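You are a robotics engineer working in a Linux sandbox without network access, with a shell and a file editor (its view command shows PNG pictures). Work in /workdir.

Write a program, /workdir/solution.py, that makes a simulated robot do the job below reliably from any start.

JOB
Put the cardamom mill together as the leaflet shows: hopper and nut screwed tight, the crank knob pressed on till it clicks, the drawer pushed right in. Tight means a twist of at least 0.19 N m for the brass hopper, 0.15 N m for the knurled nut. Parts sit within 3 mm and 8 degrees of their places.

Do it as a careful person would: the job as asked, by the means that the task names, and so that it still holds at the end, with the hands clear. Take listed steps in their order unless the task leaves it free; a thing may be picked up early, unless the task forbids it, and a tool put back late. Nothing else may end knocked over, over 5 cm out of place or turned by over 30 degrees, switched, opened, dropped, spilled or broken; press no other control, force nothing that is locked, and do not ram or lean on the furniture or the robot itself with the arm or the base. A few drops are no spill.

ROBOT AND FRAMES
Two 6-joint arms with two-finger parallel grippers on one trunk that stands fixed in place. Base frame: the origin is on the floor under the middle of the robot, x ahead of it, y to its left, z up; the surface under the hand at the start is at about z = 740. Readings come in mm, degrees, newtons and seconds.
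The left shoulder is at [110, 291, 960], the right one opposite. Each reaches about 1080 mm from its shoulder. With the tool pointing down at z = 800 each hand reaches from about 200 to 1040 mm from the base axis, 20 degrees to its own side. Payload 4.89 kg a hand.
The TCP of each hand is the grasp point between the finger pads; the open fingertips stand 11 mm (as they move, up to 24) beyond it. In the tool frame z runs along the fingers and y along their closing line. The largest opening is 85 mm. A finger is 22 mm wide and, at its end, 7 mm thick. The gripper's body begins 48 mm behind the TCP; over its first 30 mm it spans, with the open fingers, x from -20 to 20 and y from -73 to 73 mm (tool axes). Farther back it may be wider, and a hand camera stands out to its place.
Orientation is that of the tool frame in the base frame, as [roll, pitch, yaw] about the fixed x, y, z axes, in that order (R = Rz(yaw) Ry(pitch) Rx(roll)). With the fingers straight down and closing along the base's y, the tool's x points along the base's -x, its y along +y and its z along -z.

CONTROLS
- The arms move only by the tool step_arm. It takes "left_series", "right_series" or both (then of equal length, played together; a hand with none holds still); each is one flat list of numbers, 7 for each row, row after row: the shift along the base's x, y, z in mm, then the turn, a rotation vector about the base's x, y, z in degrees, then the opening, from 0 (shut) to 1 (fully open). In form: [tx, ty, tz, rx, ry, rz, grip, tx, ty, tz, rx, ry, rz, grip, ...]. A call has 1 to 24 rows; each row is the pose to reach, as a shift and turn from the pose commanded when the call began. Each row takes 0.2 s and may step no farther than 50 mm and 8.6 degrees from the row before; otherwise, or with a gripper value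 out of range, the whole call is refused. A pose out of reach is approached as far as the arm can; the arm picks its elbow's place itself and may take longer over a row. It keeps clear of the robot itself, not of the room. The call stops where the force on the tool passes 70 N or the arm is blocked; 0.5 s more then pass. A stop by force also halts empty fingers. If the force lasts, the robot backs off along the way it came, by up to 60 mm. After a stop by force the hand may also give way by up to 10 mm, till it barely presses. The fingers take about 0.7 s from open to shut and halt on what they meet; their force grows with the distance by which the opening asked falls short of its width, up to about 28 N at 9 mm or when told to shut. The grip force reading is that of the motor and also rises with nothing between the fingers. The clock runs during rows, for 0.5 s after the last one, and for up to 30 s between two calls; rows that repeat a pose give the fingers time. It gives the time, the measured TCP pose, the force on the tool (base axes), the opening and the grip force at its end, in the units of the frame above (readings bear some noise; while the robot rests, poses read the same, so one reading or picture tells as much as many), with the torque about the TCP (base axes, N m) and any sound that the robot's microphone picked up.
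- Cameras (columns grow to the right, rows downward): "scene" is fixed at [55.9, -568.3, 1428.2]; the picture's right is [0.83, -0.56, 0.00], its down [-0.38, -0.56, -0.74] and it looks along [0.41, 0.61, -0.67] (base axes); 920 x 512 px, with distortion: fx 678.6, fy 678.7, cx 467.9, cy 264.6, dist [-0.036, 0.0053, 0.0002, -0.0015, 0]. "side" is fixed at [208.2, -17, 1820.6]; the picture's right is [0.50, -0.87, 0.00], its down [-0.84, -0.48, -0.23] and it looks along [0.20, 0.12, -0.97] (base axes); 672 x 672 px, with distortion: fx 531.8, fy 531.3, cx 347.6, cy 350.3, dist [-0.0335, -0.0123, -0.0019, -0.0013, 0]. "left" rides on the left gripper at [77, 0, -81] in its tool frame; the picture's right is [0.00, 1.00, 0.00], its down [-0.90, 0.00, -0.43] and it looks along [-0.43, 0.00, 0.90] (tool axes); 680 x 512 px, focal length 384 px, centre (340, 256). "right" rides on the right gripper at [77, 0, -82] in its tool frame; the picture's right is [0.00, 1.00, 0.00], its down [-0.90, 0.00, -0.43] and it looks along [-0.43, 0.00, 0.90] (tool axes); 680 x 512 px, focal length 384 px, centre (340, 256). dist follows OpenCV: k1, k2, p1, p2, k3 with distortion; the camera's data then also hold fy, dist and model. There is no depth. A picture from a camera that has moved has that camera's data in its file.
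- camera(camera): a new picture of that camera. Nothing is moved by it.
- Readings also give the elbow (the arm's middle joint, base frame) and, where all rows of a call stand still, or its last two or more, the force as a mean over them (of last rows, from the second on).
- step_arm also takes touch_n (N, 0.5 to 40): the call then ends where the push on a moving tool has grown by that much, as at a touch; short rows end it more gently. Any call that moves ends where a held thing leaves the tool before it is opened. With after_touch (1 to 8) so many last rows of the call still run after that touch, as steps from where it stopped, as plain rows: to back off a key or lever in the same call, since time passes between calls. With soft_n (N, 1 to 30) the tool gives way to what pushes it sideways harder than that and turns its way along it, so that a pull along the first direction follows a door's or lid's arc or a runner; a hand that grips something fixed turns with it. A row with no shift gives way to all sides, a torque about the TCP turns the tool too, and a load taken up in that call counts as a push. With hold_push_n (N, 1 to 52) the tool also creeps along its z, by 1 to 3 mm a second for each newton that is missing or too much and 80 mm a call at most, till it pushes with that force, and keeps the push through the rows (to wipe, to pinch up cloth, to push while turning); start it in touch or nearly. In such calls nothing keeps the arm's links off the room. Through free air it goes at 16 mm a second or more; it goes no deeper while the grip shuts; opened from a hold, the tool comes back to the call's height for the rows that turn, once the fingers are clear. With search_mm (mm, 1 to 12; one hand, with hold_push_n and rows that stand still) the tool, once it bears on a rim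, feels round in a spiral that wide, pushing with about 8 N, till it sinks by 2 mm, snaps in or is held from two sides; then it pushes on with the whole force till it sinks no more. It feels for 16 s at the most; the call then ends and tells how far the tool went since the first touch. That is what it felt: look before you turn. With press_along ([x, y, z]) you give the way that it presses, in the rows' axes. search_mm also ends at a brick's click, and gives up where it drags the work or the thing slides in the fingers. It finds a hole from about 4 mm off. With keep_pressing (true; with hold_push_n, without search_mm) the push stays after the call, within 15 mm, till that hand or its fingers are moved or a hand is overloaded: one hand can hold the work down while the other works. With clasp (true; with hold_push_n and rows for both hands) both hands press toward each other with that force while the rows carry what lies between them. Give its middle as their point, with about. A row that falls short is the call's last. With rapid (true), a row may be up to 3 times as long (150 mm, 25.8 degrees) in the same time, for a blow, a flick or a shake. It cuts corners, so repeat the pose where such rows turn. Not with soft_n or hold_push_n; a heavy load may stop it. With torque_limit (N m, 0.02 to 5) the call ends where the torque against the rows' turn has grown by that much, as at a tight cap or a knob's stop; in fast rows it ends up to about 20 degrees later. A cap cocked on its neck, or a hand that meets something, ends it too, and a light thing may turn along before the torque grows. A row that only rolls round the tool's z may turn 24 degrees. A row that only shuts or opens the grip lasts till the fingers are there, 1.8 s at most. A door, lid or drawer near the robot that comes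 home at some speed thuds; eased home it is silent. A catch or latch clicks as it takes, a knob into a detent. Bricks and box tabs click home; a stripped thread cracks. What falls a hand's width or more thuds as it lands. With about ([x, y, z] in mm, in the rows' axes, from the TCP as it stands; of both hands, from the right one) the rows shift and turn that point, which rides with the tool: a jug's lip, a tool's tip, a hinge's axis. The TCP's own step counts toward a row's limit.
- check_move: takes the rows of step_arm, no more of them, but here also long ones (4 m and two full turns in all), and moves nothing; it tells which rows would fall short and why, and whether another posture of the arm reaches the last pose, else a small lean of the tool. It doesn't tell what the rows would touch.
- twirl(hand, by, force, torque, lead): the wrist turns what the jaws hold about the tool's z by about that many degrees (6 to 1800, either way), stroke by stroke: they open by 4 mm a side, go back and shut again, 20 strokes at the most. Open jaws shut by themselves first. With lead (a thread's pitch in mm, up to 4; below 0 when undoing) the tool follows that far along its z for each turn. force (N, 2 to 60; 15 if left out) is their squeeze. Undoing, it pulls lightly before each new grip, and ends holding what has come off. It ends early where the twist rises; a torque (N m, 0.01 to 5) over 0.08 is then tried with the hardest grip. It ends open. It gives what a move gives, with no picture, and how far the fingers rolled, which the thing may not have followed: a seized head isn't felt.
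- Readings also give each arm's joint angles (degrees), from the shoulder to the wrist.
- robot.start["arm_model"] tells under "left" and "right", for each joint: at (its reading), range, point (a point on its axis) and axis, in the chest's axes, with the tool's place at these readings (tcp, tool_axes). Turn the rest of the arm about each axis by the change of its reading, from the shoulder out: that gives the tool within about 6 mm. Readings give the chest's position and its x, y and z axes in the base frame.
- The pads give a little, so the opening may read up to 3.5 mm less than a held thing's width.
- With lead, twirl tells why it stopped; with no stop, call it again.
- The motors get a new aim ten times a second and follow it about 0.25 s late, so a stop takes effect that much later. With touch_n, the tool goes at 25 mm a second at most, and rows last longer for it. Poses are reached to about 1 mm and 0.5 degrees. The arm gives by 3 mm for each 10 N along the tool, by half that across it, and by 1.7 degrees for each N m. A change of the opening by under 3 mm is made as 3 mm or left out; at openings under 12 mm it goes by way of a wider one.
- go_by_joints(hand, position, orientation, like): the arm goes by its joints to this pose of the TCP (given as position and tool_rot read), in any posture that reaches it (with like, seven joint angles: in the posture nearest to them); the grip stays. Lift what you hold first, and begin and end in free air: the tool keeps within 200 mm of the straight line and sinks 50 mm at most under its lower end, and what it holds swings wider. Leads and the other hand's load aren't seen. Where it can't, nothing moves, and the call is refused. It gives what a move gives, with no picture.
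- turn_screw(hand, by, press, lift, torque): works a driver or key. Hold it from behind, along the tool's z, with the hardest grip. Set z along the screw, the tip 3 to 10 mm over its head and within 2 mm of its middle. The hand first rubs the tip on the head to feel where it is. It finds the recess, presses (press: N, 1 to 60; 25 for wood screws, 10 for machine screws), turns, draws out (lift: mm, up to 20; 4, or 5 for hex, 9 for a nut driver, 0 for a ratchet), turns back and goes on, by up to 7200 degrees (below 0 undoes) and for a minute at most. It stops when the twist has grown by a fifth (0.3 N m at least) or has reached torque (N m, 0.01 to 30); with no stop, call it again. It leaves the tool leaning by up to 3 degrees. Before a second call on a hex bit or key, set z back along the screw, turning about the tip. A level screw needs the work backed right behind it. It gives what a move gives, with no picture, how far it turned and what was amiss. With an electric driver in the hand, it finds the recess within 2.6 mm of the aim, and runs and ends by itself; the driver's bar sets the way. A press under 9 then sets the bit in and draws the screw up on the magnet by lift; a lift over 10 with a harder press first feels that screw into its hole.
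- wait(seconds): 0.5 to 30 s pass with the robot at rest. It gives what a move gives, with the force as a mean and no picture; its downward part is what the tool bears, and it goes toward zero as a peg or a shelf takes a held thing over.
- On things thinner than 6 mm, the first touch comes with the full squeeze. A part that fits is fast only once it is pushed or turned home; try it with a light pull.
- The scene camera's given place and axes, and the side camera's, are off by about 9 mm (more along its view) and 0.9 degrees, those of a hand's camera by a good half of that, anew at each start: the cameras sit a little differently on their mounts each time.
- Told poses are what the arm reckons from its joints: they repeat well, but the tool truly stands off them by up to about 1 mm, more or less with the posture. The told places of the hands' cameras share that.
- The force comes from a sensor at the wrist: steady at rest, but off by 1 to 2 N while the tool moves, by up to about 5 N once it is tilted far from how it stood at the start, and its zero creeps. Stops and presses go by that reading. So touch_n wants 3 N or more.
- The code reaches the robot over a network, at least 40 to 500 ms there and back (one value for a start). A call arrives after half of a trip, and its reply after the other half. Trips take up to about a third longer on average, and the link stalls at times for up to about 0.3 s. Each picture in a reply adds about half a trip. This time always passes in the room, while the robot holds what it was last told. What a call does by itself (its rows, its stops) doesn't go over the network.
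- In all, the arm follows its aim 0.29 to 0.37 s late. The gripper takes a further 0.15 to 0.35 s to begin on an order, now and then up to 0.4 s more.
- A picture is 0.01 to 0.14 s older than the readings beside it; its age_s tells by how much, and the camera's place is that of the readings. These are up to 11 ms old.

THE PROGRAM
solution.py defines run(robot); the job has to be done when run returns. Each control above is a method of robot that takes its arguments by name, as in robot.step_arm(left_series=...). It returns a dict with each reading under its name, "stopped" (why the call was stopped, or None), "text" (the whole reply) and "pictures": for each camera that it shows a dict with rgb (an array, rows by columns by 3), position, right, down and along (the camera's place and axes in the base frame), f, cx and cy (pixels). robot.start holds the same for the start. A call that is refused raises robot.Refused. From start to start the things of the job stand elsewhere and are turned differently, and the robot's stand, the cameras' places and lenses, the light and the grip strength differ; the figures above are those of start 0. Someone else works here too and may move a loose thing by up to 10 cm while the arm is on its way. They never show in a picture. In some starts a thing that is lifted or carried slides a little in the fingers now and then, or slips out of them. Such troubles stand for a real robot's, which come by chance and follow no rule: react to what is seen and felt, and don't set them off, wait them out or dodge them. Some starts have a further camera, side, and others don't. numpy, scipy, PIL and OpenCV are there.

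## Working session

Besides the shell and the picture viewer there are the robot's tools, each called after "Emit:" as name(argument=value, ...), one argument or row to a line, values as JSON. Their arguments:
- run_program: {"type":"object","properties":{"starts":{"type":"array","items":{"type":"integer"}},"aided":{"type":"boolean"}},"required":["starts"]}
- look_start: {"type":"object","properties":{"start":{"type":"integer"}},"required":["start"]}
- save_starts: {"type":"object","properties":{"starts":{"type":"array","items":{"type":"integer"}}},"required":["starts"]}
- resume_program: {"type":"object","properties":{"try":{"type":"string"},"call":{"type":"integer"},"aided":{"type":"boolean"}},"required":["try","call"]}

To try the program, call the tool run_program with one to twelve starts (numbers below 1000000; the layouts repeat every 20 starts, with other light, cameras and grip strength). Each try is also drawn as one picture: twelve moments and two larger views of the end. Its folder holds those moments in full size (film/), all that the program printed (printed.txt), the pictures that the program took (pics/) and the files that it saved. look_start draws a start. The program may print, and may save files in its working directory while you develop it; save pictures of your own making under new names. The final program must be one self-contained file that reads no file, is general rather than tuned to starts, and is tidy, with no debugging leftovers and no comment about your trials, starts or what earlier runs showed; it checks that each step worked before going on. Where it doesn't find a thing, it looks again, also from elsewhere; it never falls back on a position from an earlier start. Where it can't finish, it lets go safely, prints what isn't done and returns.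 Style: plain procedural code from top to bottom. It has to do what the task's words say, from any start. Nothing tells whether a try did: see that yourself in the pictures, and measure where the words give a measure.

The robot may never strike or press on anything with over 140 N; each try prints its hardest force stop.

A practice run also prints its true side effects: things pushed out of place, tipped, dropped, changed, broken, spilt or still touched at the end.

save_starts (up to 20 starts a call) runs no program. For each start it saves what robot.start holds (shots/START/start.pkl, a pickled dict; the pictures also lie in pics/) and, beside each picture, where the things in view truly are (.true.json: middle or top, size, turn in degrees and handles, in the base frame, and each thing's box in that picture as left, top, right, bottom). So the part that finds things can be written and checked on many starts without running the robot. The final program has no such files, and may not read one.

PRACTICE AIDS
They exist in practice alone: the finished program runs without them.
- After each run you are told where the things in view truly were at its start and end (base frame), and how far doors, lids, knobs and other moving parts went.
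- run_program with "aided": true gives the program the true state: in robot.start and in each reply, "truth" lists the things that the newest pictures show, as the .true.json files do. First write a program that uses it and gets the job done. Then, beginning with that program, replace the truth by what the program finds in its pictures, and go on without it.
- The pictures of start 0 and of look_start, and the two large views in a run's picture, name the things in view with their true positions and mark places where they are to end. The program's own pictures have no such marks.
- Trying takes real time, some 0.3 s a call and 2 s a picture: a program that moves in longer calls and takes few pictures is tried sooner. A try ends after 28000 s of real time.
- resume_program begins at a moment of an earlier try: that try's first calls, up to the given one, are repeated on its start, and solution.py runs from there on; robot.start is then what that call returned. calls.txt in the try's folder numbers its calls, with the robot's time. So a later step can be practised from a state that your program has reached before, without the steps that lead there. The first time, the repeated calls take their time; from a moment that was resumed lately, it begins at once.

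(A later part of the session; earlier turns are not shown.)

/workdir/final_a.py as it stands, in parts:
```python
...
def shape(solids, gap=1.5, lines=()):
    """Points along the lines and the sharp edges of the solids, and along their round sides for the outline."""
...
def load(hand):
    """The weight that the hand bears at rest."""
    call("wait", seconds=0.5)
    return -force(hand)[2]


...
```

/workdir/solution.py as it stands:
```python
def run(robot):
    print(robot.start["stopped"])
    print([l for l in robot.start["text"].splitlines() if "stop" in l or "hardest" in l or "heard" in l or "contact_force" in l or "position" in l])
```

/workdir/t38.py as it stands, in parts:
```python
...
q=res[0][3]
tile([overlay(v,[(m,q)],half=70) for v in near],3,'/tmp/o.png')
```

Emit:
resume_program(
  try="043_start244",
  call=272,
)

```text
start 244: the program ran to its end; ended at 633 s after 0 calls; force stops 0; side effects: none; picture: runs/046_start244/film.png
truly, at the start (base frame, mm): mill cabinet middle [493.0, -4.0, 783.0], turned -161.0 degrees; mill shaft middle [515.0, -183.0, 815.0], turned -90.0 degrees; cone burr middle [366.0, -332.0, 753.0], turned 6.0 degrees; ring burr middle [562.0, 168.0, 759.0], turned -155.0 degrees; bearing ring middle [442.0, 183.0, 757.0], turned -59.0 degrees; hopper lid middle [383.0, 308.0, 755.0], turned 110.0 degrees; crank arm middle [312.0, -286.0, 762.0], turned -106.0 degrees; thick washer middle [365.0, -183.0, 760.0], turned -90.0 degrees; mill drawer middle [267.0, 148.0, 767.0], turned -94.0 degrees; brass hopper middle [519.0, 258.0, 779.0], turned 83.0 degrees; knurled nut middle [434.0, -215.0, 757.0], turned -172.0 degrees; crank knob middle [476.0, -323.0, 757.0], turned -85.0 degrees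; leaflet middle [742.0, -5.0, 873.0], turned -96.0 degrees; draining board middle [405.0, -225.0, 753.0], turned -90.0 degrees; bamboo board middle [410.0, 225.0, 745.0], turned -97.0 degrees
truly, at the end (base frame, mm): mill cabinet middle [493.0, -3.0, 783.0], turned -165.0 degrees; mill shaft middle [493.0, -3.0, 861.0], turned 85.0 degrees; cone burr middle [493.0, -3.0, 829.0], turned 20.0 degrees; ring burr middle [492.0, -3.0, 827.0], turned -166.0 degrees; bearing ring middle [492.0, -3.0, 875.0], turned 15.0 degrees; hopper lid middle [493.0, -3.0, 887.0], turned 126.0 degrees; crank arm middle [312.0, -286.0, 762.0], turned -106.0 degrees; thick washer middle [365.0, -183.0, 760.0], turned -90.0 degrees; mill drawer middle [267.0, 148.0, 767.0], turned -94.0 degrees; brass hopper middle [493.0, -3.0, 845.0], turned 147.0 degrees; knurled nut middle [434.0, -215.0, 757.0], turned -173.0 degrees; crank knob middle [476.0, -323.0, 757.0], turned -83.0 degrees; draining board middle [405.0, -225.0, 753.0], turned -90.0 degrees
None
['left_position: [470.1, 480.2, 1199.9]', 'left_contact_force: [0.3, 0.6, -0.4]', 'right_position: [352.8, -284.1, 851.1]', 'right_contact_force: [0.0, 0.0, 0.6]', 'chest position: [0.0, 0.0, 960.0]']
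```

Emit:
resume_program(
  try="043_start244",
  call=280,
)

```text
start 244: the program ran to its end; ended at 646 s after 0 calls; force stops 0; side effects: none; picture: runs/047_start244/film.png
truly, at the start (base frame, mm): mill cabinet middle [493.0, -4.0, 783.0], turned -161.0 degrees; mill shaft middle [515.0, -183.0, 815.0], turned -90.0 degrees; cone burr middle [366.0, -332.0, 753.0], turned 6.0 degrees; ring burr middle [562.0, 168.0, 759.0], turned -155.0 degrees; bearing ring middle [442.0, 183.0, 757.0], turned -59.0 degrees; hopper lid middle [383.0, 308.0, 755.0], turned 110.0 degrees; crank arm middle [312.0, -286.0, 762.0], turned -106.0 degrees; thick washer middle [365.0, -183.0, 760.0], turned -90.0 degrees; mill drawer middle [267.0, 148.0, 767.0], turned -94.0 degrees; brass hopper middle [519.0, 258.0, 779.0], turned 83.0 degrees; knurled nut middle [434.0, -215.0, 757.0], turned -172.0 degrees; crank knob middle [476.0, -323.0, 757.0], turned -85.0 degrees; leaflet middle [742.0, -5.0, 873.0], turned -96.0 degrees; draining board middle [405.0, -225.0, 753.0], turned -90.0 degrees; bamboo board middle [410.0, 225.0, 745.0], turned -97.0 degrees
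truly, at the end (base frame, mm): mill cabinet middle [493.0, -3.0, 783.0], turned -165.0 degrees; mill shaft middle [493.0, -3.0, 861.0], turned 85.0 degrees; bearing ring middle [492.0, -3.0, 875.0], turned 15.0 degrees; hopper lid middle [493.0, -3.0, 887.0], turned 126.0 degrees; crank arm middle [371.0, -268.0, 759.0], turned 93.0 degrees; thick washer middle [365.0, -183.0, 760.0], turned -90.0 degrees; mill drawer middle [267.0, 148.0, 767.0], turned -94.0 degrees; brass hopper middle [493.0, -3.0, 845.0], turned 147.0 degrees; knurled nut middle [434.0, -215.0, 757.0], turned -172.0 degrees; crank knob middle [477.0, -323.0, 757.0], turned -67.0 degrees; draining board middle [405.0, -225.0, 753.0], turned -90.0 degrees
stopped in row 7 (right hand): the held thing left the tool; the commanded pose is now the measured one
['left_position: [470.1, 480.3, 1199.9]', 'left_contact_force: [0.4, 0.5, -0.5]', 'right_position: [363.1, -313.6, 956.7]', 'right_contact_force: [-0.1, -1.1, 0.8]', 'chest position: [0.0, 0.0, 960.0]', 'heard: thud', 'stopped in row 7 (right hand): the held thing left the tool; the commanded pose is now the measured one']
```

Emit:
resume_program(
  try="043_start244",
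  call=324,
)

```text
start 244: the program ran to its end; ended at 756 s after 0 calls; force stops 0; side effects: none; picture: runs/048_start244/film.png
truly, at the start (base frame, mm): mill cabinet middle [493.0, -4.0, 783.0], turned -161.0 degrees; mill shaft middle [515.0, -183.0, 815.0], turned -90.0 degrees; cone burr middle [366.0, -332.0, 753.0], turned 6.0 degrees; ring burr middle [562.0, 168.0, 759.0], turned -155.0 degrees; bearing ring middle [442.0, 183.0, 757.0], turned -59.0 degrees; hopper lid middle [383.0, 308.0, 755.0], turned 110.0 degrees; crank arm middle [312.0, -286.0, 762.0], turned -106.0 degrees; thick washer middle [365.0, -183.0, 760.0], turned -90.0 degrees; mill drawer middle [267.0, 148.0, 767.0], turned -94.0 degrees; brass hopper middle [519.0, 258.0, 779.0], turned 83.0 degrees; knurled nut middle [434.0, -215.0, 757.0], turned -172.0 degrees; crank knob middle [476.0, -323.0, 757.0], turned -85.0 degrees; leaflet middle [742.0, -5.0, 873.0], turned -96.0 degrees; draining board middle [405.0, -225.0, 753.0], turned -90.0 degrees; bamboo board middle [410.0, 225.0, 745.0], turned -97.0 degrees
truly, at the end (base frame, mm): mill cabinet middle [493.0, -3.0, 783.0], turned -165.0 degrees; mill shaft middle [493.0, -3.0, 861.0], turned 85.0 degrees; bearing ring middle [492.0, -3.0, 875.0], turned 15.0 degrees; hopper lid middle [493.0, -3.0, 887.0], turned 126.0 degrees; crank arm middle [458.0, -481.0, 749.0], turned 136.0 degrees; thick washer middle [365.0, -183.0, 760.0], turned -90.0 degrees; mill drawer middle [267.0, 148.0, 767.0], turned -94.0 degrees; brass hopper middle [493.0, -3.0, 845.0], turned 147.0 degrees; knurled nut middle [434.0, -215.0, 757.0], turned -172.0 degrees; crank knob middle [477.0, -323.0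, 757.0], turned -67.0 degrees; draining board middle [405.0, -225.0, 753.0], turned -90.0 degrees
None
['left_position: [469.9, 479.8, 1199.7]', 'left_contact_force: [-0.1, 0.5, -0.3]', 'right_position: [320.9, -253.6, 804.3]', 'right_contact_force: [-0.3, -1.0, 0.9]', 'chest position: [0.0, 0.0, 960.0]']
```

```bash
cd /workdir; cp final_a.py solution.py; grep -n -A22 "^HOLDS" solution.py | cut -c1-170; grep -n -A48 "^def grips" solution.py; sed -n '/== crank/,/== washer/p' runs/044_start244/log.txt | cut -c1-260 | head -30
```

```text
898:HOLDS = {
899-    "shaft": [(10, (0, 0), heights, range(30, 390, 60)) for heights in ((74, 79), (66,), (50, 35, 20))],
900-    "cone burr": [(19.7, (0, 0), (15.5, 18), ANY)],
901-    "ring burr": [(38.8, (0, 0), (12, 15), (0, 180, 20, 200, 160, 340)), (47.6, (0, 0), (12, 15), (90, 270))],
902-    "hopper": [(56.8, (0, 0), (46, 49), ANY)],
903-    "bearing ring": [(57, (0, 0), (8, 10), ANY)],
904-    "lid": [(56.8, (0, 0), (2, 4, 6), ANY)],
905-    "crank": [(19.8, (0, 0), (2, 4, 7), (0, 180)), (19.8, (0, 0), (7,), (90, 270)), (13.4, (30, 0), (1.5,), (0, 180)),
906-              (7, (70, 0), (11, 14), ANY)],
907-    "washer": [(21.8, (0, 0), (height,), ANY) for height in (-1, 2.5)],
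908-    "nut": [(25.6, (0, 0), (4, 7), ANY)],
909-    "knob": [(28, (0, 0), (18, 21), ANY)],
910-    "drawer": [(56, (0, -26), (12, 18), (90, 270)), (56, (0, 10), (12, 18), (90, 270))],
911-}
912-# The hand's greatest lean at the mill; how far a part may slide home by itself; its tilt when it lies on its side.
913-MOST_LEAN = {"shaft": 80, "cone burr": 30, "ring burr": 40, "hopper": 0, "nut": 0, "washer": 10, "knob": 60, "drawer": 40}
914-MOST_FALL = {"cone burr": 80, "ring burr": 32, "lid": 10, "washer": 11}
915-LYING = {"cone burr": 99, "knob": 83, "ring burr": 90, "hopper": 90, "bearing ring": 90, "nut": 90, "crank": 90,
916-         "shaft": 90, "drawer": 90}
917-# How much wider than a part the fingers open, and from how far back they come to it.
918-SPARE = 16
919-BACK = shift(0, 0, -45)
920-
999:def grips(name, pose, most_lean, holds=None):
1000-    """The ways to take the part, each with its cost, width, turn, lean and the tool's pose in the part's frame."""
1001-    up, top = pose[2, :3], SHAPES[name]["hulls"][0][:, 2].max()
1002-    for i, (width, (x, y), heights, turns) in enumerate(HOLDS[name][:holds]):
1003-        if 45 < tilt(pose) < 135 and name in (*ROUND, "shaft"):
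1004-            turns = heading(up), heading(up) + 180
1005-        elif turns is ANY:
1006-            turns = np.add(ANY, heading(up))
1007-        for angle, lean in itertools.product(turns, range(-170, 190, 10)):
1008-            plumb = np.degrees(np.arctan2(up @ rot(Z * angle)[:, 0], up[2]))
1009-            if abs(lean) > most_lean or abs(wrap(lean - plumb)) > 60:
1010-                continue
1011-            sine, cosine = abs(np.sin(np.radians(lean))), abs(np.cos(np.radians(lean)))
1012-            # How far the fingertips go past the part's axis; at least their corners have to get there.
1013-            depths = [depth for depth in (5, 2, 0, -2)[:1 if sine < 0.6 else 4 if name == "shaft" else 3]
1014-                      if depth * sine ** 2 + 11 * cosine > 1.8]
1015-            asides = (0, 5, -5) if lean == 0 and name in ROUND else (0,)
1016-            for (j, height), (k, beyond), aside in itertools.product(enumerate(heights), enumerate(depths), asides):
1017-                height = height + 11 * sine ** 2
1018-                height = top - height if abs(lean) > 90 and name != "shaft" else height
1019-                place = pointing([x, y, height], angle, lean) @ shift(aside, 0, beyond * sine - finger_reach(width))
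1020-                yield dict(cost=i + 0.25 * j + 0.6 * (k + abs(aside)), width=width, angle=angle, lean=lean, pose=place)
1021-
1022-
1023-def routes(name, pose, ways, goals, hands=HANDS):
1024-    """How to bring the part to a goal in one of these grips, the easiest first, as (cost, hand, grip, goal).
1025-    goals(hand, grip, maps) gives the goals with their costs."""
1026-    maps, picks, found = room(all_but(name)), [], []
1027-    for grip, hand in itertools.product(ways, hands):
1028-        at, width = pose @ grip["pose"], grip["width"]
1029-        for wide, more in ((width + SPARE, 0), (width + SPARE / 2, 2)):
1030-            cost = grip["cost"] + more + strain(hand, [at, at @ BACK], (width, wide), maps)
1031-            if cost < np.inf:
1032-                picks.append((cost, hand, dict(grip, wide=wide)))
1033-                break
1034-    for cost, hand, grip in sorted(picks, key=lambda pick: pick[0]):
1035-        if (found and cost > found[0][0]) or len(found) > 600:
1036-            break
1037-        found += [(cost + more, hand, grip, goal) for more, goal in goals(hand, grip, maps) if more < np.inf]
1038-        found.sort(key=lambda route: route[0])
1039-    return found
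1040-
1041-
1042-def free_spots(name, near):
1043-    """Flat, free places among the furniture, the nearest first."""
1044-    heights, area = height_map(all_but(name)), np.zeros(SIZE, np.uint8)
1045-    around = np.ones((int(min(SHAPES[name]["reach"], 40)) // 2 * 2 + 13,) * 2)
1046-    corners = furniture_corners()
1047-    cv2.fillConvexPoly(area, cv2.convexHull(cells(np.vstack([corners + 70 * Y, corners - 70 * Y]))), 1)
[635 v68 c150] == crank pick cpu 120
[648 v70 c153] flips crank [0.74 0.38]
[648 v70 c153] close crank [ 321.27 -253.28  749.96] yaw -106.4 tilt [ 0.73 -0.07] 0.74 unlike 0.4
[648 v70 c153] route crank right True pick [ 321.66 -253.32  780.57    0.07    0.73  -23.21] place [494.1   -3.34 929.33   0.    -0.   143.18] 1.0
[654 v71 c155] close crank [ 321.28 -253.29  750.1 ] yaw -106.4 tilt [ 0.62 -0.31] 0.71 unlike 0.4
[660 v71 c157] gripped crank 20.0 off [-0.18 -0.31 -0.1 ] F [-0.3 -0.9  0.9]
[662 v71 c158] == crank put cpu 122
[672 v72 c160] held crank | [-0.5  -0.4   0.06] [ 0.5  -0.1   0.23] 0.63 | [-0.95 -0.5   0.63] [ 1.09 -0.24  0.66] 0.64
[672 v72 c160] cabinet [493.41  -4.35 739.05] yaw -166.5 tilt [0.04 0.01] 0.74 moved [ 0.8   0.83 -0.07]
[672 v72 c160] spin [493.42  -4.39 795.08] yaw -97.2 tilt [0.19 0.06] 0.48 [493.43  -4.41 795.11] yaw -97.4 tilt [0.19 0.07] 0.48
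[672 v72 c160] shaft tip [ -0.32  -0.02 185.53] -97.2 0.48
[680 v72 c162] peck crank [0. 0. 0.] 3 z 160.4 goal 159.6 F [-0.1 -0.9  2.1] lat [-0.15  0.24]
[682 v72 c163] == crank inspect cpu 123
[689 v74 c166] cabinet [493.3   -4.43 738.96] yaw -166.5 tilt [0.05 0.01] 0.74 moved [ 0.13  0.05 -0.1 ]
[689 v74 c166] kept/swept | [-24.24 -67.54 182.01] 0.61 | [-23.95 -68.22 180.56] 0.66
[689 v74 c166] crank [ -0.85  -0.96 160.71] yaw -109.2 tilt [-0.18 -3.07] heading 84.3 0.66
[689 v74 c166] inspect crank [ -0.86  -0.95 160.76] yaw -109.2 tilt [-0.2  -3.13] far 1.2 score 0.66
[689 v74 c166] == washer pick cpu 125
[1314 v117 c298] == crank turn cpu 211
[1321 v119 c300] cabinet [494.    -3.55 738.81] yaw -166.4 tilt [ 0.06 -0.01] 0.78 moved [-0.38 -0.11 -0.03]
[1321 v119 c300] kept/swept | [-23.97 -67.87 182.96] 0.62 | [-23.91 -68.35 181.98] 0.60
[1321 v119 c300] crank [  0.13  -2.1  159.6 ] yaw -109.9 tilt [-0.6  0.1] heading 83.6 0.62
[1321 v119 c300] crank off by 109.0 [-93.56 -68.43]
[1327 v120 c302] cabinet [493.82  -3.71 738.82] yaw -166.4 tilt [ 0.06 -0.  ] 0.78 moved [0.21 0.11 0.01]
[1332 v120 c304] grip on mill left 25.9 [ 0.21 -0.11  0.07] [-0.1  0.7 -0.3]
[1350 v122 c309] cabinet [493.86  -3.6  738.88] yaw -166.5 tilt [ 0.06 -0.01] 0.73 moved [-0.06 -0.1   0.06]
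[1350 v122 c309] kept/swept | [ 71.53  -0.7  182.92] 0.58 | [ 71.74  -0.96 182.24] 0.59
[1350 v122 c309] crank [  1.45  -0.37 159.66] yaw -0.3 tilt [0.2  0.21] heading -166.8 0.58
[1350 v122 c309] crank off by 1.5 [ 1.62 -1.93]
[1358 v123 c311] cabinet [493.89  -3.42 738.91] yaw -166.4 tilt [ 0.06 -0.01] 0.79 moved [-0.07 -0.16  0.03]
```

```bash
cd /workdir; python3 - <<'E'
import json,glob,numpy as np
for n in (308,311,315,357,360,364):
    f=glob.glob(f'runs/043_start244/pics/{n:03d}_*.json')[0]; print(n,json.load(open(f)))
E
grep -h "slipped out" runs/03[3-7]_*/printed.txt runs/043_*/printed.txt | sort | uniq -c | sort -rn
```

```text
308 {'position': [297.8, -199.1, 931.9], 'right': [0.2824, 0.9593, -0.001], 'down': [0.8614, -0.2531, 0.4405], 'along': [0.4224, -0.1252, -0.8977], 'f': 383.8, 'cx': 340.0, 'cy': 256.0, 'age_s': 0.089}
311 {'position': [278.9, -261.1, 931.2], 'right': [0.2879, 0.9576, 0.0011], 'down': [0.8579, -0.2584, 0.4441], 'along': [0.4256, -0.1269, -0.896], 'f': 383.8, 'cx': 340.0, 'cy': 256.0, 'age_s': 0.084}
315 {'position': [275.8, -239.7, 918.1], 'right': [0.2819, 0.9594, 0.0025], 'down': [0.9256, -0.2727, 0.2626], 'along': [0.2526, -0.0717, -0.9649], 'f': 383.8, 'cx': 340.0, 'cy': 256.0, 'age_s': 0.096}
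357 {'position': [351.4, -213.9, 932.9], 'right': [0.1777, 0.9841, 0.0046], 'down': [0.9806, -0.1776, 0.0828], 'along': [0.0823, -0.0102, -0.9965], 'f': 383.8, 'cx': 340.0, 'cy': 256.0, 'age_s': 0.087}
360 {'position': [336.4, -304.0, 932.3], 'right': [0.1716, 0.9851, 0.0119], 'down': [0.9822, -0.1719, 0.076], 'along': [0.0769, -0.0013, -0.997], 'f': 383.8, 'cx': 340.0, 'cy': 256.0, 'age_s': 0.094}
364 {'position': [270.2, -244.8, 918.5], 'right': [0.1681, 0.9857, 0.0059], 'down': [0.9523, -0.164, 0.2576], 'along': [0.2548, -0.0377, -0.9662], 'f': 383.8, 'cx': 340.0, 'cy': 256.0, 'age_s': 0.076}
      8 knob: the knob slipped out
      8 crank: the crank slipped out
      5 drawer: the drawer slipped out
      4 nut: the nut slipped out
      4 hopper: the hopper slipped out
      3 lid: the lid slipped out
      1 washer: the washer slipped out
      1 shaft: the shaft slipped out
      1 ring burr: the ring burr slipped out
      1 bearing ring: the bearing ring slipped out
```

```bash
cd /workdir; cmp solution.py final_a.py && echo "final in place"
```

```text
final in place
```

Emit:
run_program(
  starts=[250,251,252,253,254,255,256,257,258,259],
)

```text
start 250: the program ran to its end; ended at 1050 s after 472 calls; force stops 0; side effects: none; picture: runs/049_start250/film.png
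truly, at the start (base frame, mm): mill cabinet middle [515.0, 33.0, 783.0], turned 3.0 degrees; mill shaft middle [531.0, -140.0, 815.0], turned -93.0 degrees; cone burr middle [349.0, -272.0, 758.0], turned -28.0 degrees; ring burr middle [590.0, 362.0, 751.0], turned -83.0 degrees; bearing ring middle [437.0, 219.0, 757.0], turned -20.0 degrees; hopper lid middle [410.0, 453.0, 745.0], turned 29.0 degrees; crank arm middle [560.0, -277.0, 752.0], turned 15.0 degrees; thick washer middle [381.0, -133.0, 760.0], turned -93.0 degrees; mill drawer middle [275.0, 222.0, 767.0], turned -166.0 degrees; brass hopper middle [482.0, 308.0, 779.0], turned -165.0 degrees; knurled nut middle [427.0, -173.0, 757.0], turned 173.0 degrees; crank knob middle [439.0, -331.0, 753.0], turned 110.0 degrees; draining board middle [419.0, -177.0, 753.0], turned -93.0 degrees; leaflet middle [754.0, 69.0, 873.0], turned -83.0 degrees; bamboo board middle [405.0, 285.0, 745.0], turned -90.0 degrees
truly, at the end (base frame, mm): mill cabinet middle [515.0, 34.0, 783.0], turned -13.0 degrees; mill shaft middle [516.0, 34.0, 861.0], turned 159.0 degrees; cone burr middle [515.0, 34.0, 829.0], turned 48.0 degrees; ring burr middle [515.0, 34.0, 827.0], turned -13.0 degrees; bearing ring middle [516.0, 34.0, 875.0], turned -15.0 degrees; hopper lid middle [516.0, 34.0, 887.0], turned 57.0 degrees; crank arm middle [550.0, 26.0, 911.0], turned -13.0 degrees; thick washer middle [517.0, 34.0, 914.0], turned -164.0 degrees; mill drawer middle [512.0, 20.0, 771.0], turned -13.0 degrees; brass hopper middle [515.0, 34.0, 845.0], turned -109.0 degrees; knurled nut middle [517.0, 34.0, 923.0], turned 134.0 degrees; crank knob middle [585.0, 17.0, 922.0], turned 36.0 degrees
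drawer: the drawer slipped out
The mill is put together.

start 251: the program ran to its end; ended at 1336 s after 545 calls; force stops 0; side effects: none; picture: runs/049_start251/film.png
truly, at the start (base frame, mm): mill cabinet middle [475.0, -41.0, 783.0], turned -33.0 degrees; mill shaft middle [515.0, -233.0, 815.0], turned -90.0 degrees; cone burr middle [445.0, -381.0, 753.0], turned 26.0 degrees; ring burr middle [541.0, 166.0, 761.0], turned 41.0 degrees; bearing ring middle [425.0, 137.0, 757.0], turned -90.0 degrees; hopper lid middle [371.0, 356.0, 745.0], turned -14.0 degrees; crank arm middle [379.0, -384.0, 758.0], turned -77.0 degrees; thick washer middle [365.0, -233.0, 760.0], turned -90.0 degrees; mill drawer middle [304.0, 182.0, 767.0], turned 28.0 degrees; brass hopper middle [481.0, 320.0, 769.0], turned 161.0 degrees; knurled nut middle [440.0, -233.0, 757.0], turned 90.0 degrees; crank knob middle [440.0, -317.0, 767.0], turned 90.0 degrees; leaflet middle [709.0, 22.0, 873.0], turned -96.0 degrees; draining board middle [405.0, -275.0, 753.0], turned -90.0 degrees; bamboo board middle [405.0, 185.0, 745.0], turned -90.0 degrees
truly, at the end (base frame, mm): mill cabinet middle [476.0, -40.0, 783.0], turned -49.0 degrees; mill shaft middle [476.0, -41.0, 861.0], turned -145.0 degrees; cone burr middle [475.0, -40.0, 829.0], turned -78.0 degrees; ring burr middle [475.0, -39.0, 827.0], turned -49.0 degrees; bearing ring middle [476.0, -40.0, 875.0], turned -47.0 degrees; hopper lid middle [476.0, -40.0, 887.0], turned -29.0 degrees; crank arm middle [499.0, -66.0, 911.0], turned -48.0 degrees; thick washer middle [476.0, -41.0, 914.0], turned 177.0 degrees; mill drawer middle [465.0, -51.0, 771.0], turned -49.0 degrees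; brass hopper middle [476.0, -40.0, 845.0], turned 173.0 degrees; knurled nut middle [476.0, -41.0, 923.0], turned 48.0 degrees; crank knob middle [523.0, -93.0, 922.0], turned -72.0 degrees
drawer: the drawer slipped out
drawer: there is no way to take the drawer as it lies
drawer: there is no way to take the drawer as it lies
The mill is put together.

start 252: the program ran to its end; ended at 1293 s after 529 calls; force stops 0; side effects: none; picture: runs/049_start252/film.png
truly, at the start (base frame, mm): mill cabinet middle [725.0, 7.0, 783.0], turned 173.0 degrees; mill shaft middle [715.0, -183.0, 815.0], turned -90.0 degrees; cone burr middle [485.0, -324.0, 753.0], turned 164.0 degrees; ring burr middle [718.0, 175.0, 761.0], turned 76.0 degrees; bearing ring middle [623.0, 186.0, 757.0], turned -90.0 degrees; hopper lid middle [621.0, 348.0, 751.0], turned -92.0 degrees; crank arm middle [772.0, -327.0, 752.0], turned 2.0 degrees; thick washer middle [565.0, -183.0, 760.0], turned -90.0 degrees; mill drawer middle [503.0, 168.0, 767.0], turned -4.0 degrees; brass hopper middle [708.0, 279.0, 779.0], turned 90.0 degrees; knurled nut middle [605.0, -259.0, 757.0], turned 9.0 degrees; crank knob middle [611.0, -338.0, 753.0], turned -154.0 degrees; draining board middle [605.0, -225.0, 753.0], turned -90.0 degrees; bamboo board middle [603.0, 234.0, 745.0], turned -90.0 degrees
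truly, at the end (base frame, mm): mill cabinet middle [725.0, 6.0, 783.0], turned 161.0 degrees; mill shaft middle [724.0, 7.0, 861.0], turned 154.0 degrees; cone burr middle [724.0, 6.0, 829.0], turned -86.0 degrees; ring burr middle [725.0, 7.0, 827.0], turned 161.0 degrees; bearing ring middle [724.0, 6.0, 875.0], turned -14.0 degrees; hopper lid middle [724.0, 7.0, 887.0], turned -34.0 degrees; crank arm middle [691.0, 18.0, 911.0], turned 161.0 degrees; thick washer middle [723.0, 7.0, 914.0], turned -26.0 degrees; mill drawer middle [730.0, 20.0, 771.0], turned 162.0 degrees; brass hopper middle [725.0, 6.0, 845.0], turned 136.0 degrees; knurled nut middle [723.0, 7.0, 923.0], turned 145.0 degrees; crank knob middle [657.0, 30.0, 922.0], turned -30.0 degrees
hopper: the hopper isn't where it was
The mill is put together.

start 253: the program ran to its end; ended at 973 s after 463 calls; force stops 0; side effects: none; picture: runs/049_start253/film.png
truly, at the start (base frame, mm): mill cabinet middle [618.0, 28.0, 783.0], turned -170.0 degrees; mill shaft middle [615.0, -133.0, 815.0], turned -90.0 degrees; cone burr middle [499.0, -280.0, 753.0], turned -16.0 degrees; ring burr middle [666.0, 228.0, 757.0], turned 115.0 degrees; bearing ring middle [540.0, 262.0, 757.0], turned 15.0 degrees; hopper lid middle [494.0, 345.0, 755.0], turned 171.0 degrees; crank arm middle [386.0, -263.0, 762.0], turned -33.0 degrees; thick washer middle [465.0, -133.0, 760.0], turned -90.0 degrees; mill drawer middle [391.0, 285.0, 767.0], turned -166.0 degrees; brass hopper middle [576.0, 376.0, 776.0], turned -77.0 degrees; knurled nut middle [541.0, -167.0, 757.0], turned -107.0 degrees; crank knob middle [549.0, -230.0, 763.0], turned -92.0 degrees; draining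 board middle [505.0, -175.0, 753.0], turned -90.0 degrees; bamboo board middle [506.0, 270.0, 745.0], turned -93.0 degrees; leaflet middle [838.0, 138.0, 873.0], turned -88.0 degrees
truly, at the end (base frame, mm): mill cabinet middle [617.0, 28.0, 783.0], turned -178.0 degrees; mill shaft middle [617.0, 28.0, 861.0], turned 175.0 degrees; cone burr middle [617.0, 28.0, 829.0], turned 106.0 degrees; ring burr middle [617.0, 28.0, 827.0], turned -178.0 degrees; bearing ring middle [618.0, 28.0, 875.0], turned 8.0 degrees; hopper lid middle [618.0, 28.0, 887.0], turned -132.0 degrees; crank arm middle [583.0, 27.0, 912.0], turned -178.0 degrees; thick washer middle [617.0, 28.0, 914.0], turned 0.0 degrees; mill drawer middle [617.0, 43.0, 771.0], turned -178.0 degrees; brass hopper middle [617.0, 28.0, 845.0], turned -52.0 degrees; knurled nut middle [617.0, 28.0, 923.0], turned 18.0 degrees; crank knob middle [547.0, 25.0, 923.0], turned -16.0 degrees
The mill is put together.

start 254: the program ran to its end; ended at 994 s after 439 calls; force stops 0; side effects: none; picture: runs/049_start254/film.png
truly, at the start (base frame, mm): mill cabinet middle [511.0, 4.0, 783.0], turned -84.0 degrees; mill shaft middle [565.0, -183.0, 815.0], turned -90.0 degrees; cone burr middle [489.0, -344.0, 751.0], turned 169.0 degrees; ring burr middle [622.0, 329.0, 756.0], turned -138.0 degrees; bearing ring middle [339.0, 138.0, 757.0], turned -154.0 degrees; hopper lid middle [417.0, 407.0, 745.0], turned 69.0 degrees; crank arm middle [407.0, -328.0, 752.0], turned 175.0 degrees; thick washer middle [415.0, -183.0, 760.0], turned -90.0 degrees; mill drawer middle [477.0, 178.0, 767.0], turned 15.0 degrees; brass hopper middle [513.0, 293.0, 779.0], turned 135.0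 degrees; knurled nut middle [490.0, -183.0, 757.0], turned 90.0 degrees; crank knob middle [490.0, -267.0, 767.0], turned 90.0 degrees; leaflet middle [739.0, -55.0, 873.0], turned -89.0 degrees; draining board middle [455.0, -225.0, 753.0], turned -90.0 degrees; bamboo board middle [456.0, 224.0, 745.0], turned -87.0 degrees
truly, at the end (base frame, mm): mill cabinet middle [511.0, 5.0, 783.0], turned -94.0 degrees; mill shaft middle [511.0, 4.0, 861.0], turned 79.0 degrees; cone burr middle [511.0, 5.0, 829.0], turned -33.0 degrees; ring burr middle [511.0, 5.0, 827.0], turned 85.0 degrees; bearing ring middle [511.0, 5.0, 875.0], turned -89.0 degrees; hopper lid middle [511.0, 5.0, 887.0], turned 89.0 degrees; crank arm middle [508.0, -30.0, 911.0], turned -94.0 degrees; thick washer middle [511.0, 4.0, 914.0], turned 123.0 degrees; mill drawer middle [495.0, 5.0, 771.0], turned -94.0 degrees; brass hopper middle [511.0, 5.0, 845.0], turned 171.0 degrees; knurled nut middle [511.0, 4.0, 923.0], turned -11.0 degrees; crank knob middle [505.0, -66.0, 922.0], turned -131.0 degrees
The mill is put together.

start 255: the program ran to its end; ended at 1090 s after 484 calls; force stops 0; side effects: none; picture: runs/049_start255/film.png
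truly, at the start (base frame, mm): mill cabinet middle [504.0, 84.0, 783.0], turned -129.0 degrees; mill shaft middle [568.0, -92.0, 815.0], turned -89.0 degrees; cone burr middle [598.0, -201.0, 763.0], turned 90.0 degrees; ring burr middle [549.0, 340.0, 761.0], turned 73.0 degrees; bearing ring middle [397.0, 265.0, 757.0], turned 92.0 degrees; hopper lid middle [466.0, 436.0, 753.0], turned -151.0 degrees; crank arm middle [349.0, -177.0, 770.0], turned 102.0 degrees; thick washer middle [418.0, -95.0, 760.0], turned -89.0 degrees; mill drawer middle [320.0, 420.0, 767.0], turned -145.0 degrees; brass hopper middle [566.0, 476.0, 769.0], turned 144.0 degrees; knurled nut middle [493.0, -94.0, 757.0], turned 91.0 degrees; crank knob middle [495.0, -178.0, 767.0], turned 91.0 degrees; draining board middle [459.0, -136.0, 753.0], turned -89.0 degrees; leaflet middle [798.0, 63.0, 873.0], turned -97.0 degrees; bamboo board middle [455.0, 335.0, 745.0], turned -90.0 degrees
truly, at the end (base frame, mm): mill cabinet middle [505.0, 84.0, 783.0], turned -135.0 degrees; mill shaft middle [505.0, 84.0, 861.0], turned 128.0 degrees; cone burr middle [506.0, 84.0, 829.0], turned -104.0 degrees; ring burr middle [505.0, 84.0, 827.0], turned 46.0 degrees; bearing ring middle [506.0, 84.0, 875.0], turned 44.0 degrees; hopper lid middle [506.0, 84.0, 887.0], turned -168.0 degrees; crank arm middle [481.0, 59.0, 911.0], turned -135.0 degrees; thick washer middle [505.0, 83.0, 914.0], turned 55.0 degrees; mill drawer middle [494.0, 94.0, 771.0], turned -135.0 degrees; brass hopper middle [505.0, 84.0, 845.0], turned -176.0 degrees; knurled nut middle [505.0, 83.0, 923.0], turned -75.0 degrees; crank knob middle [455.0, 34.0, 922.0], turned 173.0 degrees
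nut: the nut slipped out
The mill is put together.

start 256: the program ran to its end; ended at 947 s after 417 calls; force stops 0; side effects: none; picture: runs/049_start256/film.png
truly, at the start (base frame, mm): mill cabinet middle [538.0, -111.0, 783.0], turned -54.0 degrees; mill shaft middle [565.0, -283.0, 815.0], turned -90.0 degrees; cone burr middle [379.0, -441.0, 753.0], turned 129.0 degrees; ring burr middle [589.0, 101.0, 761.0], turned 156.0 degrees; bearing ring middle [475.0, 87.0, 757.0], turned -90.0 degrees; hopper lid middle [353.0, 212.0, 755.0], turned 2.0 degrees; crank arm middle [573.0, -426.0, 758.0], turned 164.0 degrees; thick washer middle [415.0, -283.0, 760.0], turned -90.0 degrees; mill drawer middle [351.0, 74.0, 767.0], turned 69.0 degrees; brass hopper middle [539.0, 241.0, 777.0], turned -18.0 degrees; knurled nut middle [492.0, -268.0, 757.0], turned -97.0 degrees; crank knob middle [418.0, -387.0, 763.0], turned -121.0 degrees; draining board middle [455.0, -325.0, 753.0], turned -90.0 degrees; bamboo board middle [455.0, 135.0, 745.0], turned -90.0 degrees; leaflet middle [801.0, -167.0, 873.0], turned -82.0 degrees
truly, at the end (base frame, mm): mill cabinet middle [539.0, -111.0, 783.0], turned -66.0 degrees; mill shaft middle [540.0, -112.0, 861.0], turned -164.0 degrees; cone burr middle [540.0, -111.0, 829.0], turned 25.0 degrees; ring burr middle [539.0, -111.0, 827.0], turned 115.0 degrees; bearing ring middle [540.0, -111.0, 875.0], turned -71.0 degrees; hopper lid middle [540.0, -112.0, 887.0], turned 27.0 degrees; crank arm middle [554.0, -144.0, 911.0], turned -66.0 degrees; thick washer middle [541.0, -113.0, 914.0], turned 143.0 degrees; mill drawer middle [526.0, -118.0, 771.0], turned -66.0 degrees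; brass hopper middle [539.0, -111.0, 845.0], turned 18.0 degrees; knurled nut middle [540.0, -113.0, 923.0], turned 152.0 degrees; crank knob middle [568.0, -177.0, 922.0], turned 62.0 degrees
The mill is put together.

start 257: the program ran to its end; ended at 1073 s after 423 calls; force stops 0; side effects: none; picture: runs/049_start257/film.png
truly, at the start (base frame, mm): mill cabinet middle [488.0, -53.0, 783.0], turned -104.0 degrees; mill shaft middle [505.0, -245.0, 815.0], turned -91.0 degrees; cone burr middle [578.0, -332.0, 753.0], turned -116.0 degrees; ring burr middle [566.0, 147.0, 757.0], turned -97.0 degrees; bearing ring middle [425.0, 137.0, 757.0], turned -90.0 degrees; hopper lid middle [414.0, 300.0, 751.0], turned -60.0 degrees; crank arm middle [486.0, -413.0, 752.0], turned -21.0 degrees; thick washer middle [355.0, -242.0, 760.0], turned -91.0 degrees; mill drawer middle [280.0, 189.0, 767.0], turned 47.0 degrees; brass hopper middle [515.0, 311.0, 774.0], turned 164.0 degrees; knurled nut middle [403.0, -272.0, 757.0], turned -162.0 degrees; crank knob middle [364.0, -338.0, 763.0], turned -20.0 degrees; bamboo board middle [405.0, 185.0, 745.0], turned -90.0 degrees; draining board middle [394.0, -285.0, 753.0], turned -91.0 degrees; leaflet middle [754.0, -78.0, 873.0], turned -81.0 degrees
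truly, at the end (base frame, mm): mill cabinet middle [490.0, -54.0, 783.0], turned -114.0 degrees; mill shaft middle [490.0, -54.0, 861.0], turned 149.0 degrees; cone burr middle [490.0, -54.0, 829.0], turned 81.0 degrees; ring burr middle [490.0, -53.0, 827.0], turned -113.0 degrees; bearing ring middle [490.0, -54.0, 875.0], turned -110.0 degrees; hopper lid middle [490.0, -54.0, 887.0], turned -156.0 degrees; crank arm middle [476.0, -86.0, 911.0], turned -114.0 degrees; thick washer middle [490.0, -55.0, 914.0], turned 103.0 degrees; mill drawer middle [476.0, -48.0, 771.0], turned -114.0 degrees; brass hopper middle [490.0, -54.0, 845.0], turned -170.0 degrees; knurled nut middle [490.0, -55.0, 923.0], turned 36.0 degrees; crank knob middle [461.0, -119.0, 922.0], turned -131.0 degrees
knob: the left arm can't get there
The mill is put together.

start 258: the program ran to its end; ended at 1116 s after 452 calls; force stops 0; side effects: none; picture: runs/049_start258/film.png
truly, at the start (base frame, mm): mill cabinet middle [449.0, -59.0, 783.0], turned -85.0 degrees; mill shaft middle [515.0, -233.0, 815.0], turned -90.0 degrees; cone burr middle [369.0, -386.0, 752.0], turned -26.0 degrees; ring burr middle [565.0, 155.0, 758.0], turned 55.0 degrees; bearing ring middle [425.0, 137.0, 757.0], turned -90.0 degrees; hopper lid middle [416.0, 286.0, 753.0], turned 80.0 degrees; crank arm middle [539.0, -322.0, 762.0], turned 47.0 degrees; thick washer middle [365.0, -233.0, 760.0], turned -90.0 degrees; mill drawer middle [280.0, 157.0, 767.0], turned 25.0 degrees; brass hopper middle [510.0, 230.0, 779.0], turned 90.0 degrees; knurled nut middle [454.0, -275.0, 757.0], turned -1.0 degrees; crank knob middle [428.0, -390.0, 753.0], turned -31.0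 degrees; draining board middle [405.0, -275.0, 753.0], turned -90.0 degrees; leaflet middle [734.0, -152.0, 873.0], turned -84.0 degrees; bamboo board middle [405.0, 185.0, 745.0], turned -90.0 degrees
truly, at the end (base frame, mm): mill cabinet middle [449.0, -59.0, 783.0], turned -93.0 degrees; mill shaft middle [449.0, -59.0, 861.0], turned 170.0 degrees; cone burr middle [448.0, -59.0, 829.0], turned -62.0 degrees; ring burr middle [449.0, -60.0, 827.0], turned 87.0 degrees; bearing ring middle [449.0, -59.0, 875.0], turned -92.0 degrees; hopper lid middle [449.0, -59.0, 887.0], turned 18.0 degrees; crank arm middle [447.0, -94.0, 912.0], turned -93.0 degrees; thick washer middle [449.0, -60.0, 914.0], turned 118.0 degrees; mill drawer middle [433.0, -58.0, 771.0], turned -93.0 degrees; brass hopper middle [449.0, -59.0, 845.0], turned 154.0 degrees; knurled nut middle [449.0, -60.0, 923.0], turned -131.0 degrees; crank knob middle [445.0, -130.0, 923.0], turned 75.0 degrees
The mill is put together.

start 259: the program ran to its end; ended at 1079 s after 440 calls; force stops 0; side effects: none; picture: runs/049_start259/film.png
truly, at the start (base frame, mm): mill cabinet middle [759.0, -30.0, 783.0], turned 9.0 degrees; mill shaft middle [843.0, -188.0, 815.0], turned -93.0 degrees; cone burr middle [802.0, -361.0, 753.0], turned -112.0 degrees; ring burr middle [830.0, 194.0, 761.0], turned 113.0 degrees; bearing ring middle [543.0, 140.0, 755.0], turned 155.0 degrees; hopper lid middle [686.0, 389.0, 745.0], turned 94.0 degrees; crank arm middle [619.0, -361.0, 752.0], turned -22.0 degrees; thick washer middle [693.0, -181.0, 760.0], turned -93.0 degrees; mill drawer middle [662.0, 195.0, 767.0], turned -106.0 degrees; brass hopper middle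 [810.0, 308.0, 779.0], turned -44.0 degrees; knurled nut middle [738.0, -172.0, 757.0], turned -73.0 degrees; crank knob middle [800.0, -301.0, 763.0], turned -95.0 degrees; bamboo board middle [695.0, 232.0, 745.0], turned -92.0 degrees; draining board middle [731.0, -225.0, 753.0], turned -93.0 degrees
truly, at the end (base frame, mm): mill cabinet middle [759.0, -30.0, 783.0], turned -1.0 degrees; mill shaft middle [760.0, -30.0, 861.0], turned -99.0 degrees; cone burr middle [760.0, -30.0, 829.0], turned 150.0 degrees; ring burr middle [759.0, -29.0, 827.0], turned -179.0 degrees; bearing ring middle [760.0, -29.0, 875.0], turned 179.0 degrees; hopper lid middle [759.0, -29.0, 887.0], turned 102.0 degrees; crank arm middle [794.0, -30.0, 912.0], turned -1.0 degrees; thick washer middle [761.0, -30.0, 914.0], turned -149.0 degrees; mill drawer middle [760.0, -45.0, 771.0], turned -1.0 degrees; brass hopper middle [759.0, -30.0, 845.0], turned 9.0 degrees; knurled nut middle [761.0, -30.0, 923.0], turned -125.0 degrees; crank knob middle [831.0, -31.0, 923.0], turned 101.0 degrees
The mill is put together.
```

```bash
cd /workdir; python3 - <<'E'
import numpy as np,cv2,glob
# cabinet xy+turn, drawer xy, knob xy, washer xy, nut xy
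D={250:((515,34,-13),(512,20),(585,17),(517,34),(517,34)),251:((476,-40,-49),(465,-51),(523,-93),(476,-41),(476,-41)),
252:((725,6,161),(730,20),(657,30),(723,7),(723,7)),253:((617,28,-178),(617,43),(547,25),(617,28),(617,28)),
254:((511,5,-94),(495,5),(505,-66),(511,4),(511,4)),255:((505,84,-135),(494,94),(455,34),(505,83),(505,83)),
256:((539,-111,-66),(526,-118),(568,-177),(541,-113),(540,-113)),257:((490,-54,-114),(476,-48),(461,-119),(490,-55),(490,-55)),
258:((449,-59,-93),(433,-58),(445,-130),(449,-60),(449,-60)),259:((759,-30,-1),(760,-45),(831,-31),(761,-30),(761,-30))}
for k,(c,*ps) in D.items():
    a=np.radians(c[2]);R=np.array([[np.cos(a),np.sin(a)],[-np.sin(a),np.cos(a)]])
    print(k,*[f"{n} {np.round(R@(np.array(p)-c[:2]),1)}" for n,p in zip(('drawer','knob','washer','nut'),ps)])
ims=[]
for k in D:
    f=sorted(glob.glob(f'runs/049_start{k}/film/*.png'))[-1]
    im=cv2.imread(f);h,w=im.shape[:2]
    im=cv2.resize(im[int(h*.1):int(h*.9),int(w*.28):int(w*.78)],(380,338));cv2.putText(im,str(k),(5,22),0,0.7,(0,255,255),2);ims.append(im)
cv2.imwrite('/tmp/o.png',np.vstack([np.hstack(ims[:5]),np.hstack(ims[5:])]))
E
cmp solution.py final_a.py && cmp solution.py runs/049_start250/solution.py && echo "final in place"; grep -n -E "open\(|pickle|DEV|truth" solution.py
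```

```text
250 drawer [  0.2 -14.3] knob [72.  -0.8] washer [1.9 0.4] nut [1.9 0.4]
251 drawer [  1.1 -15.5] knob [70.8  0.7] washer [ 0.8 -0.7] nut [ 0.8 -0.7]
252 drawer [ -0.2 -14.9] knob [72.1 -0.6] washer [ 2.2 -0.3] nut [ 2.2 -0.3]
253 drawer [ -0.5 -15. ] knob [70.1  0.6] washer [0. 0.] nut [0. 0.]
254 drawer [  1.1 -16. ] knob [71.2 -1. ] washer [1.  0.1] nut [1.  0.1]
255 drawer [  0.7 -14.8] knob [70.7 -0. ] washer [0.7 0.7] nut [0.7 0.7]
256 drawer [  1.1 -14.7] knob [72.1 -0.4] washer [2.6 1. ] nut [2.2 0.1]
257 drawer [  0.2 -15.2] knob [71.2 -0.1] washer [0.9 0.4] nut [0.9 0.4]
258 drawer [ -0.2 -16. ] knob [71.1 -0.3] washer [1.  0.1] nut [1.  0.1]
259 drawer [  1.3 -15. ] knob [72.   0.3] washer [2. 0.] nut [2. 0.]
final in place
```

View /tmp/o.png

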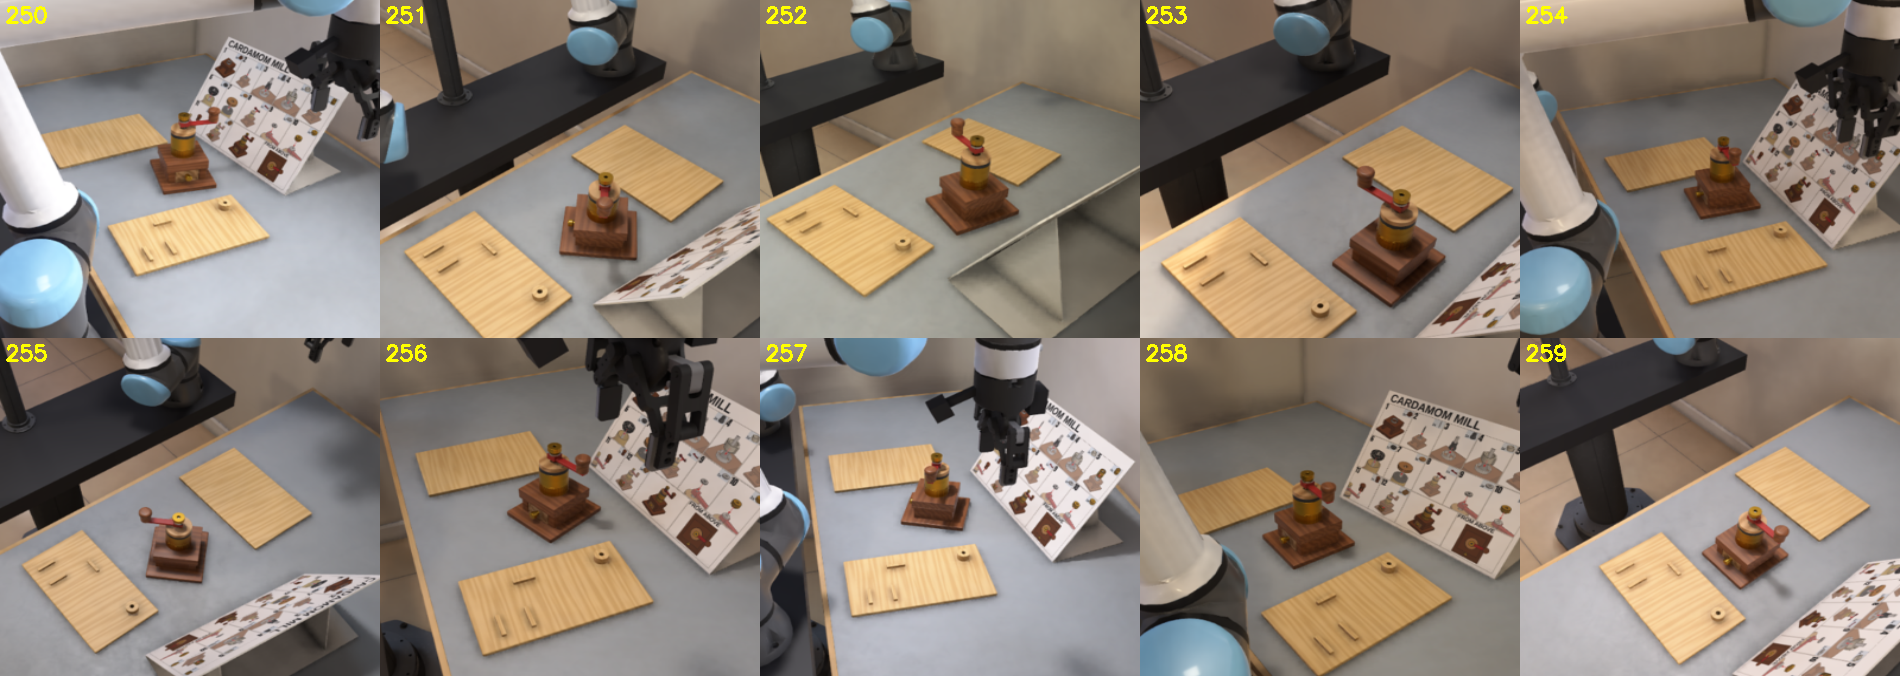

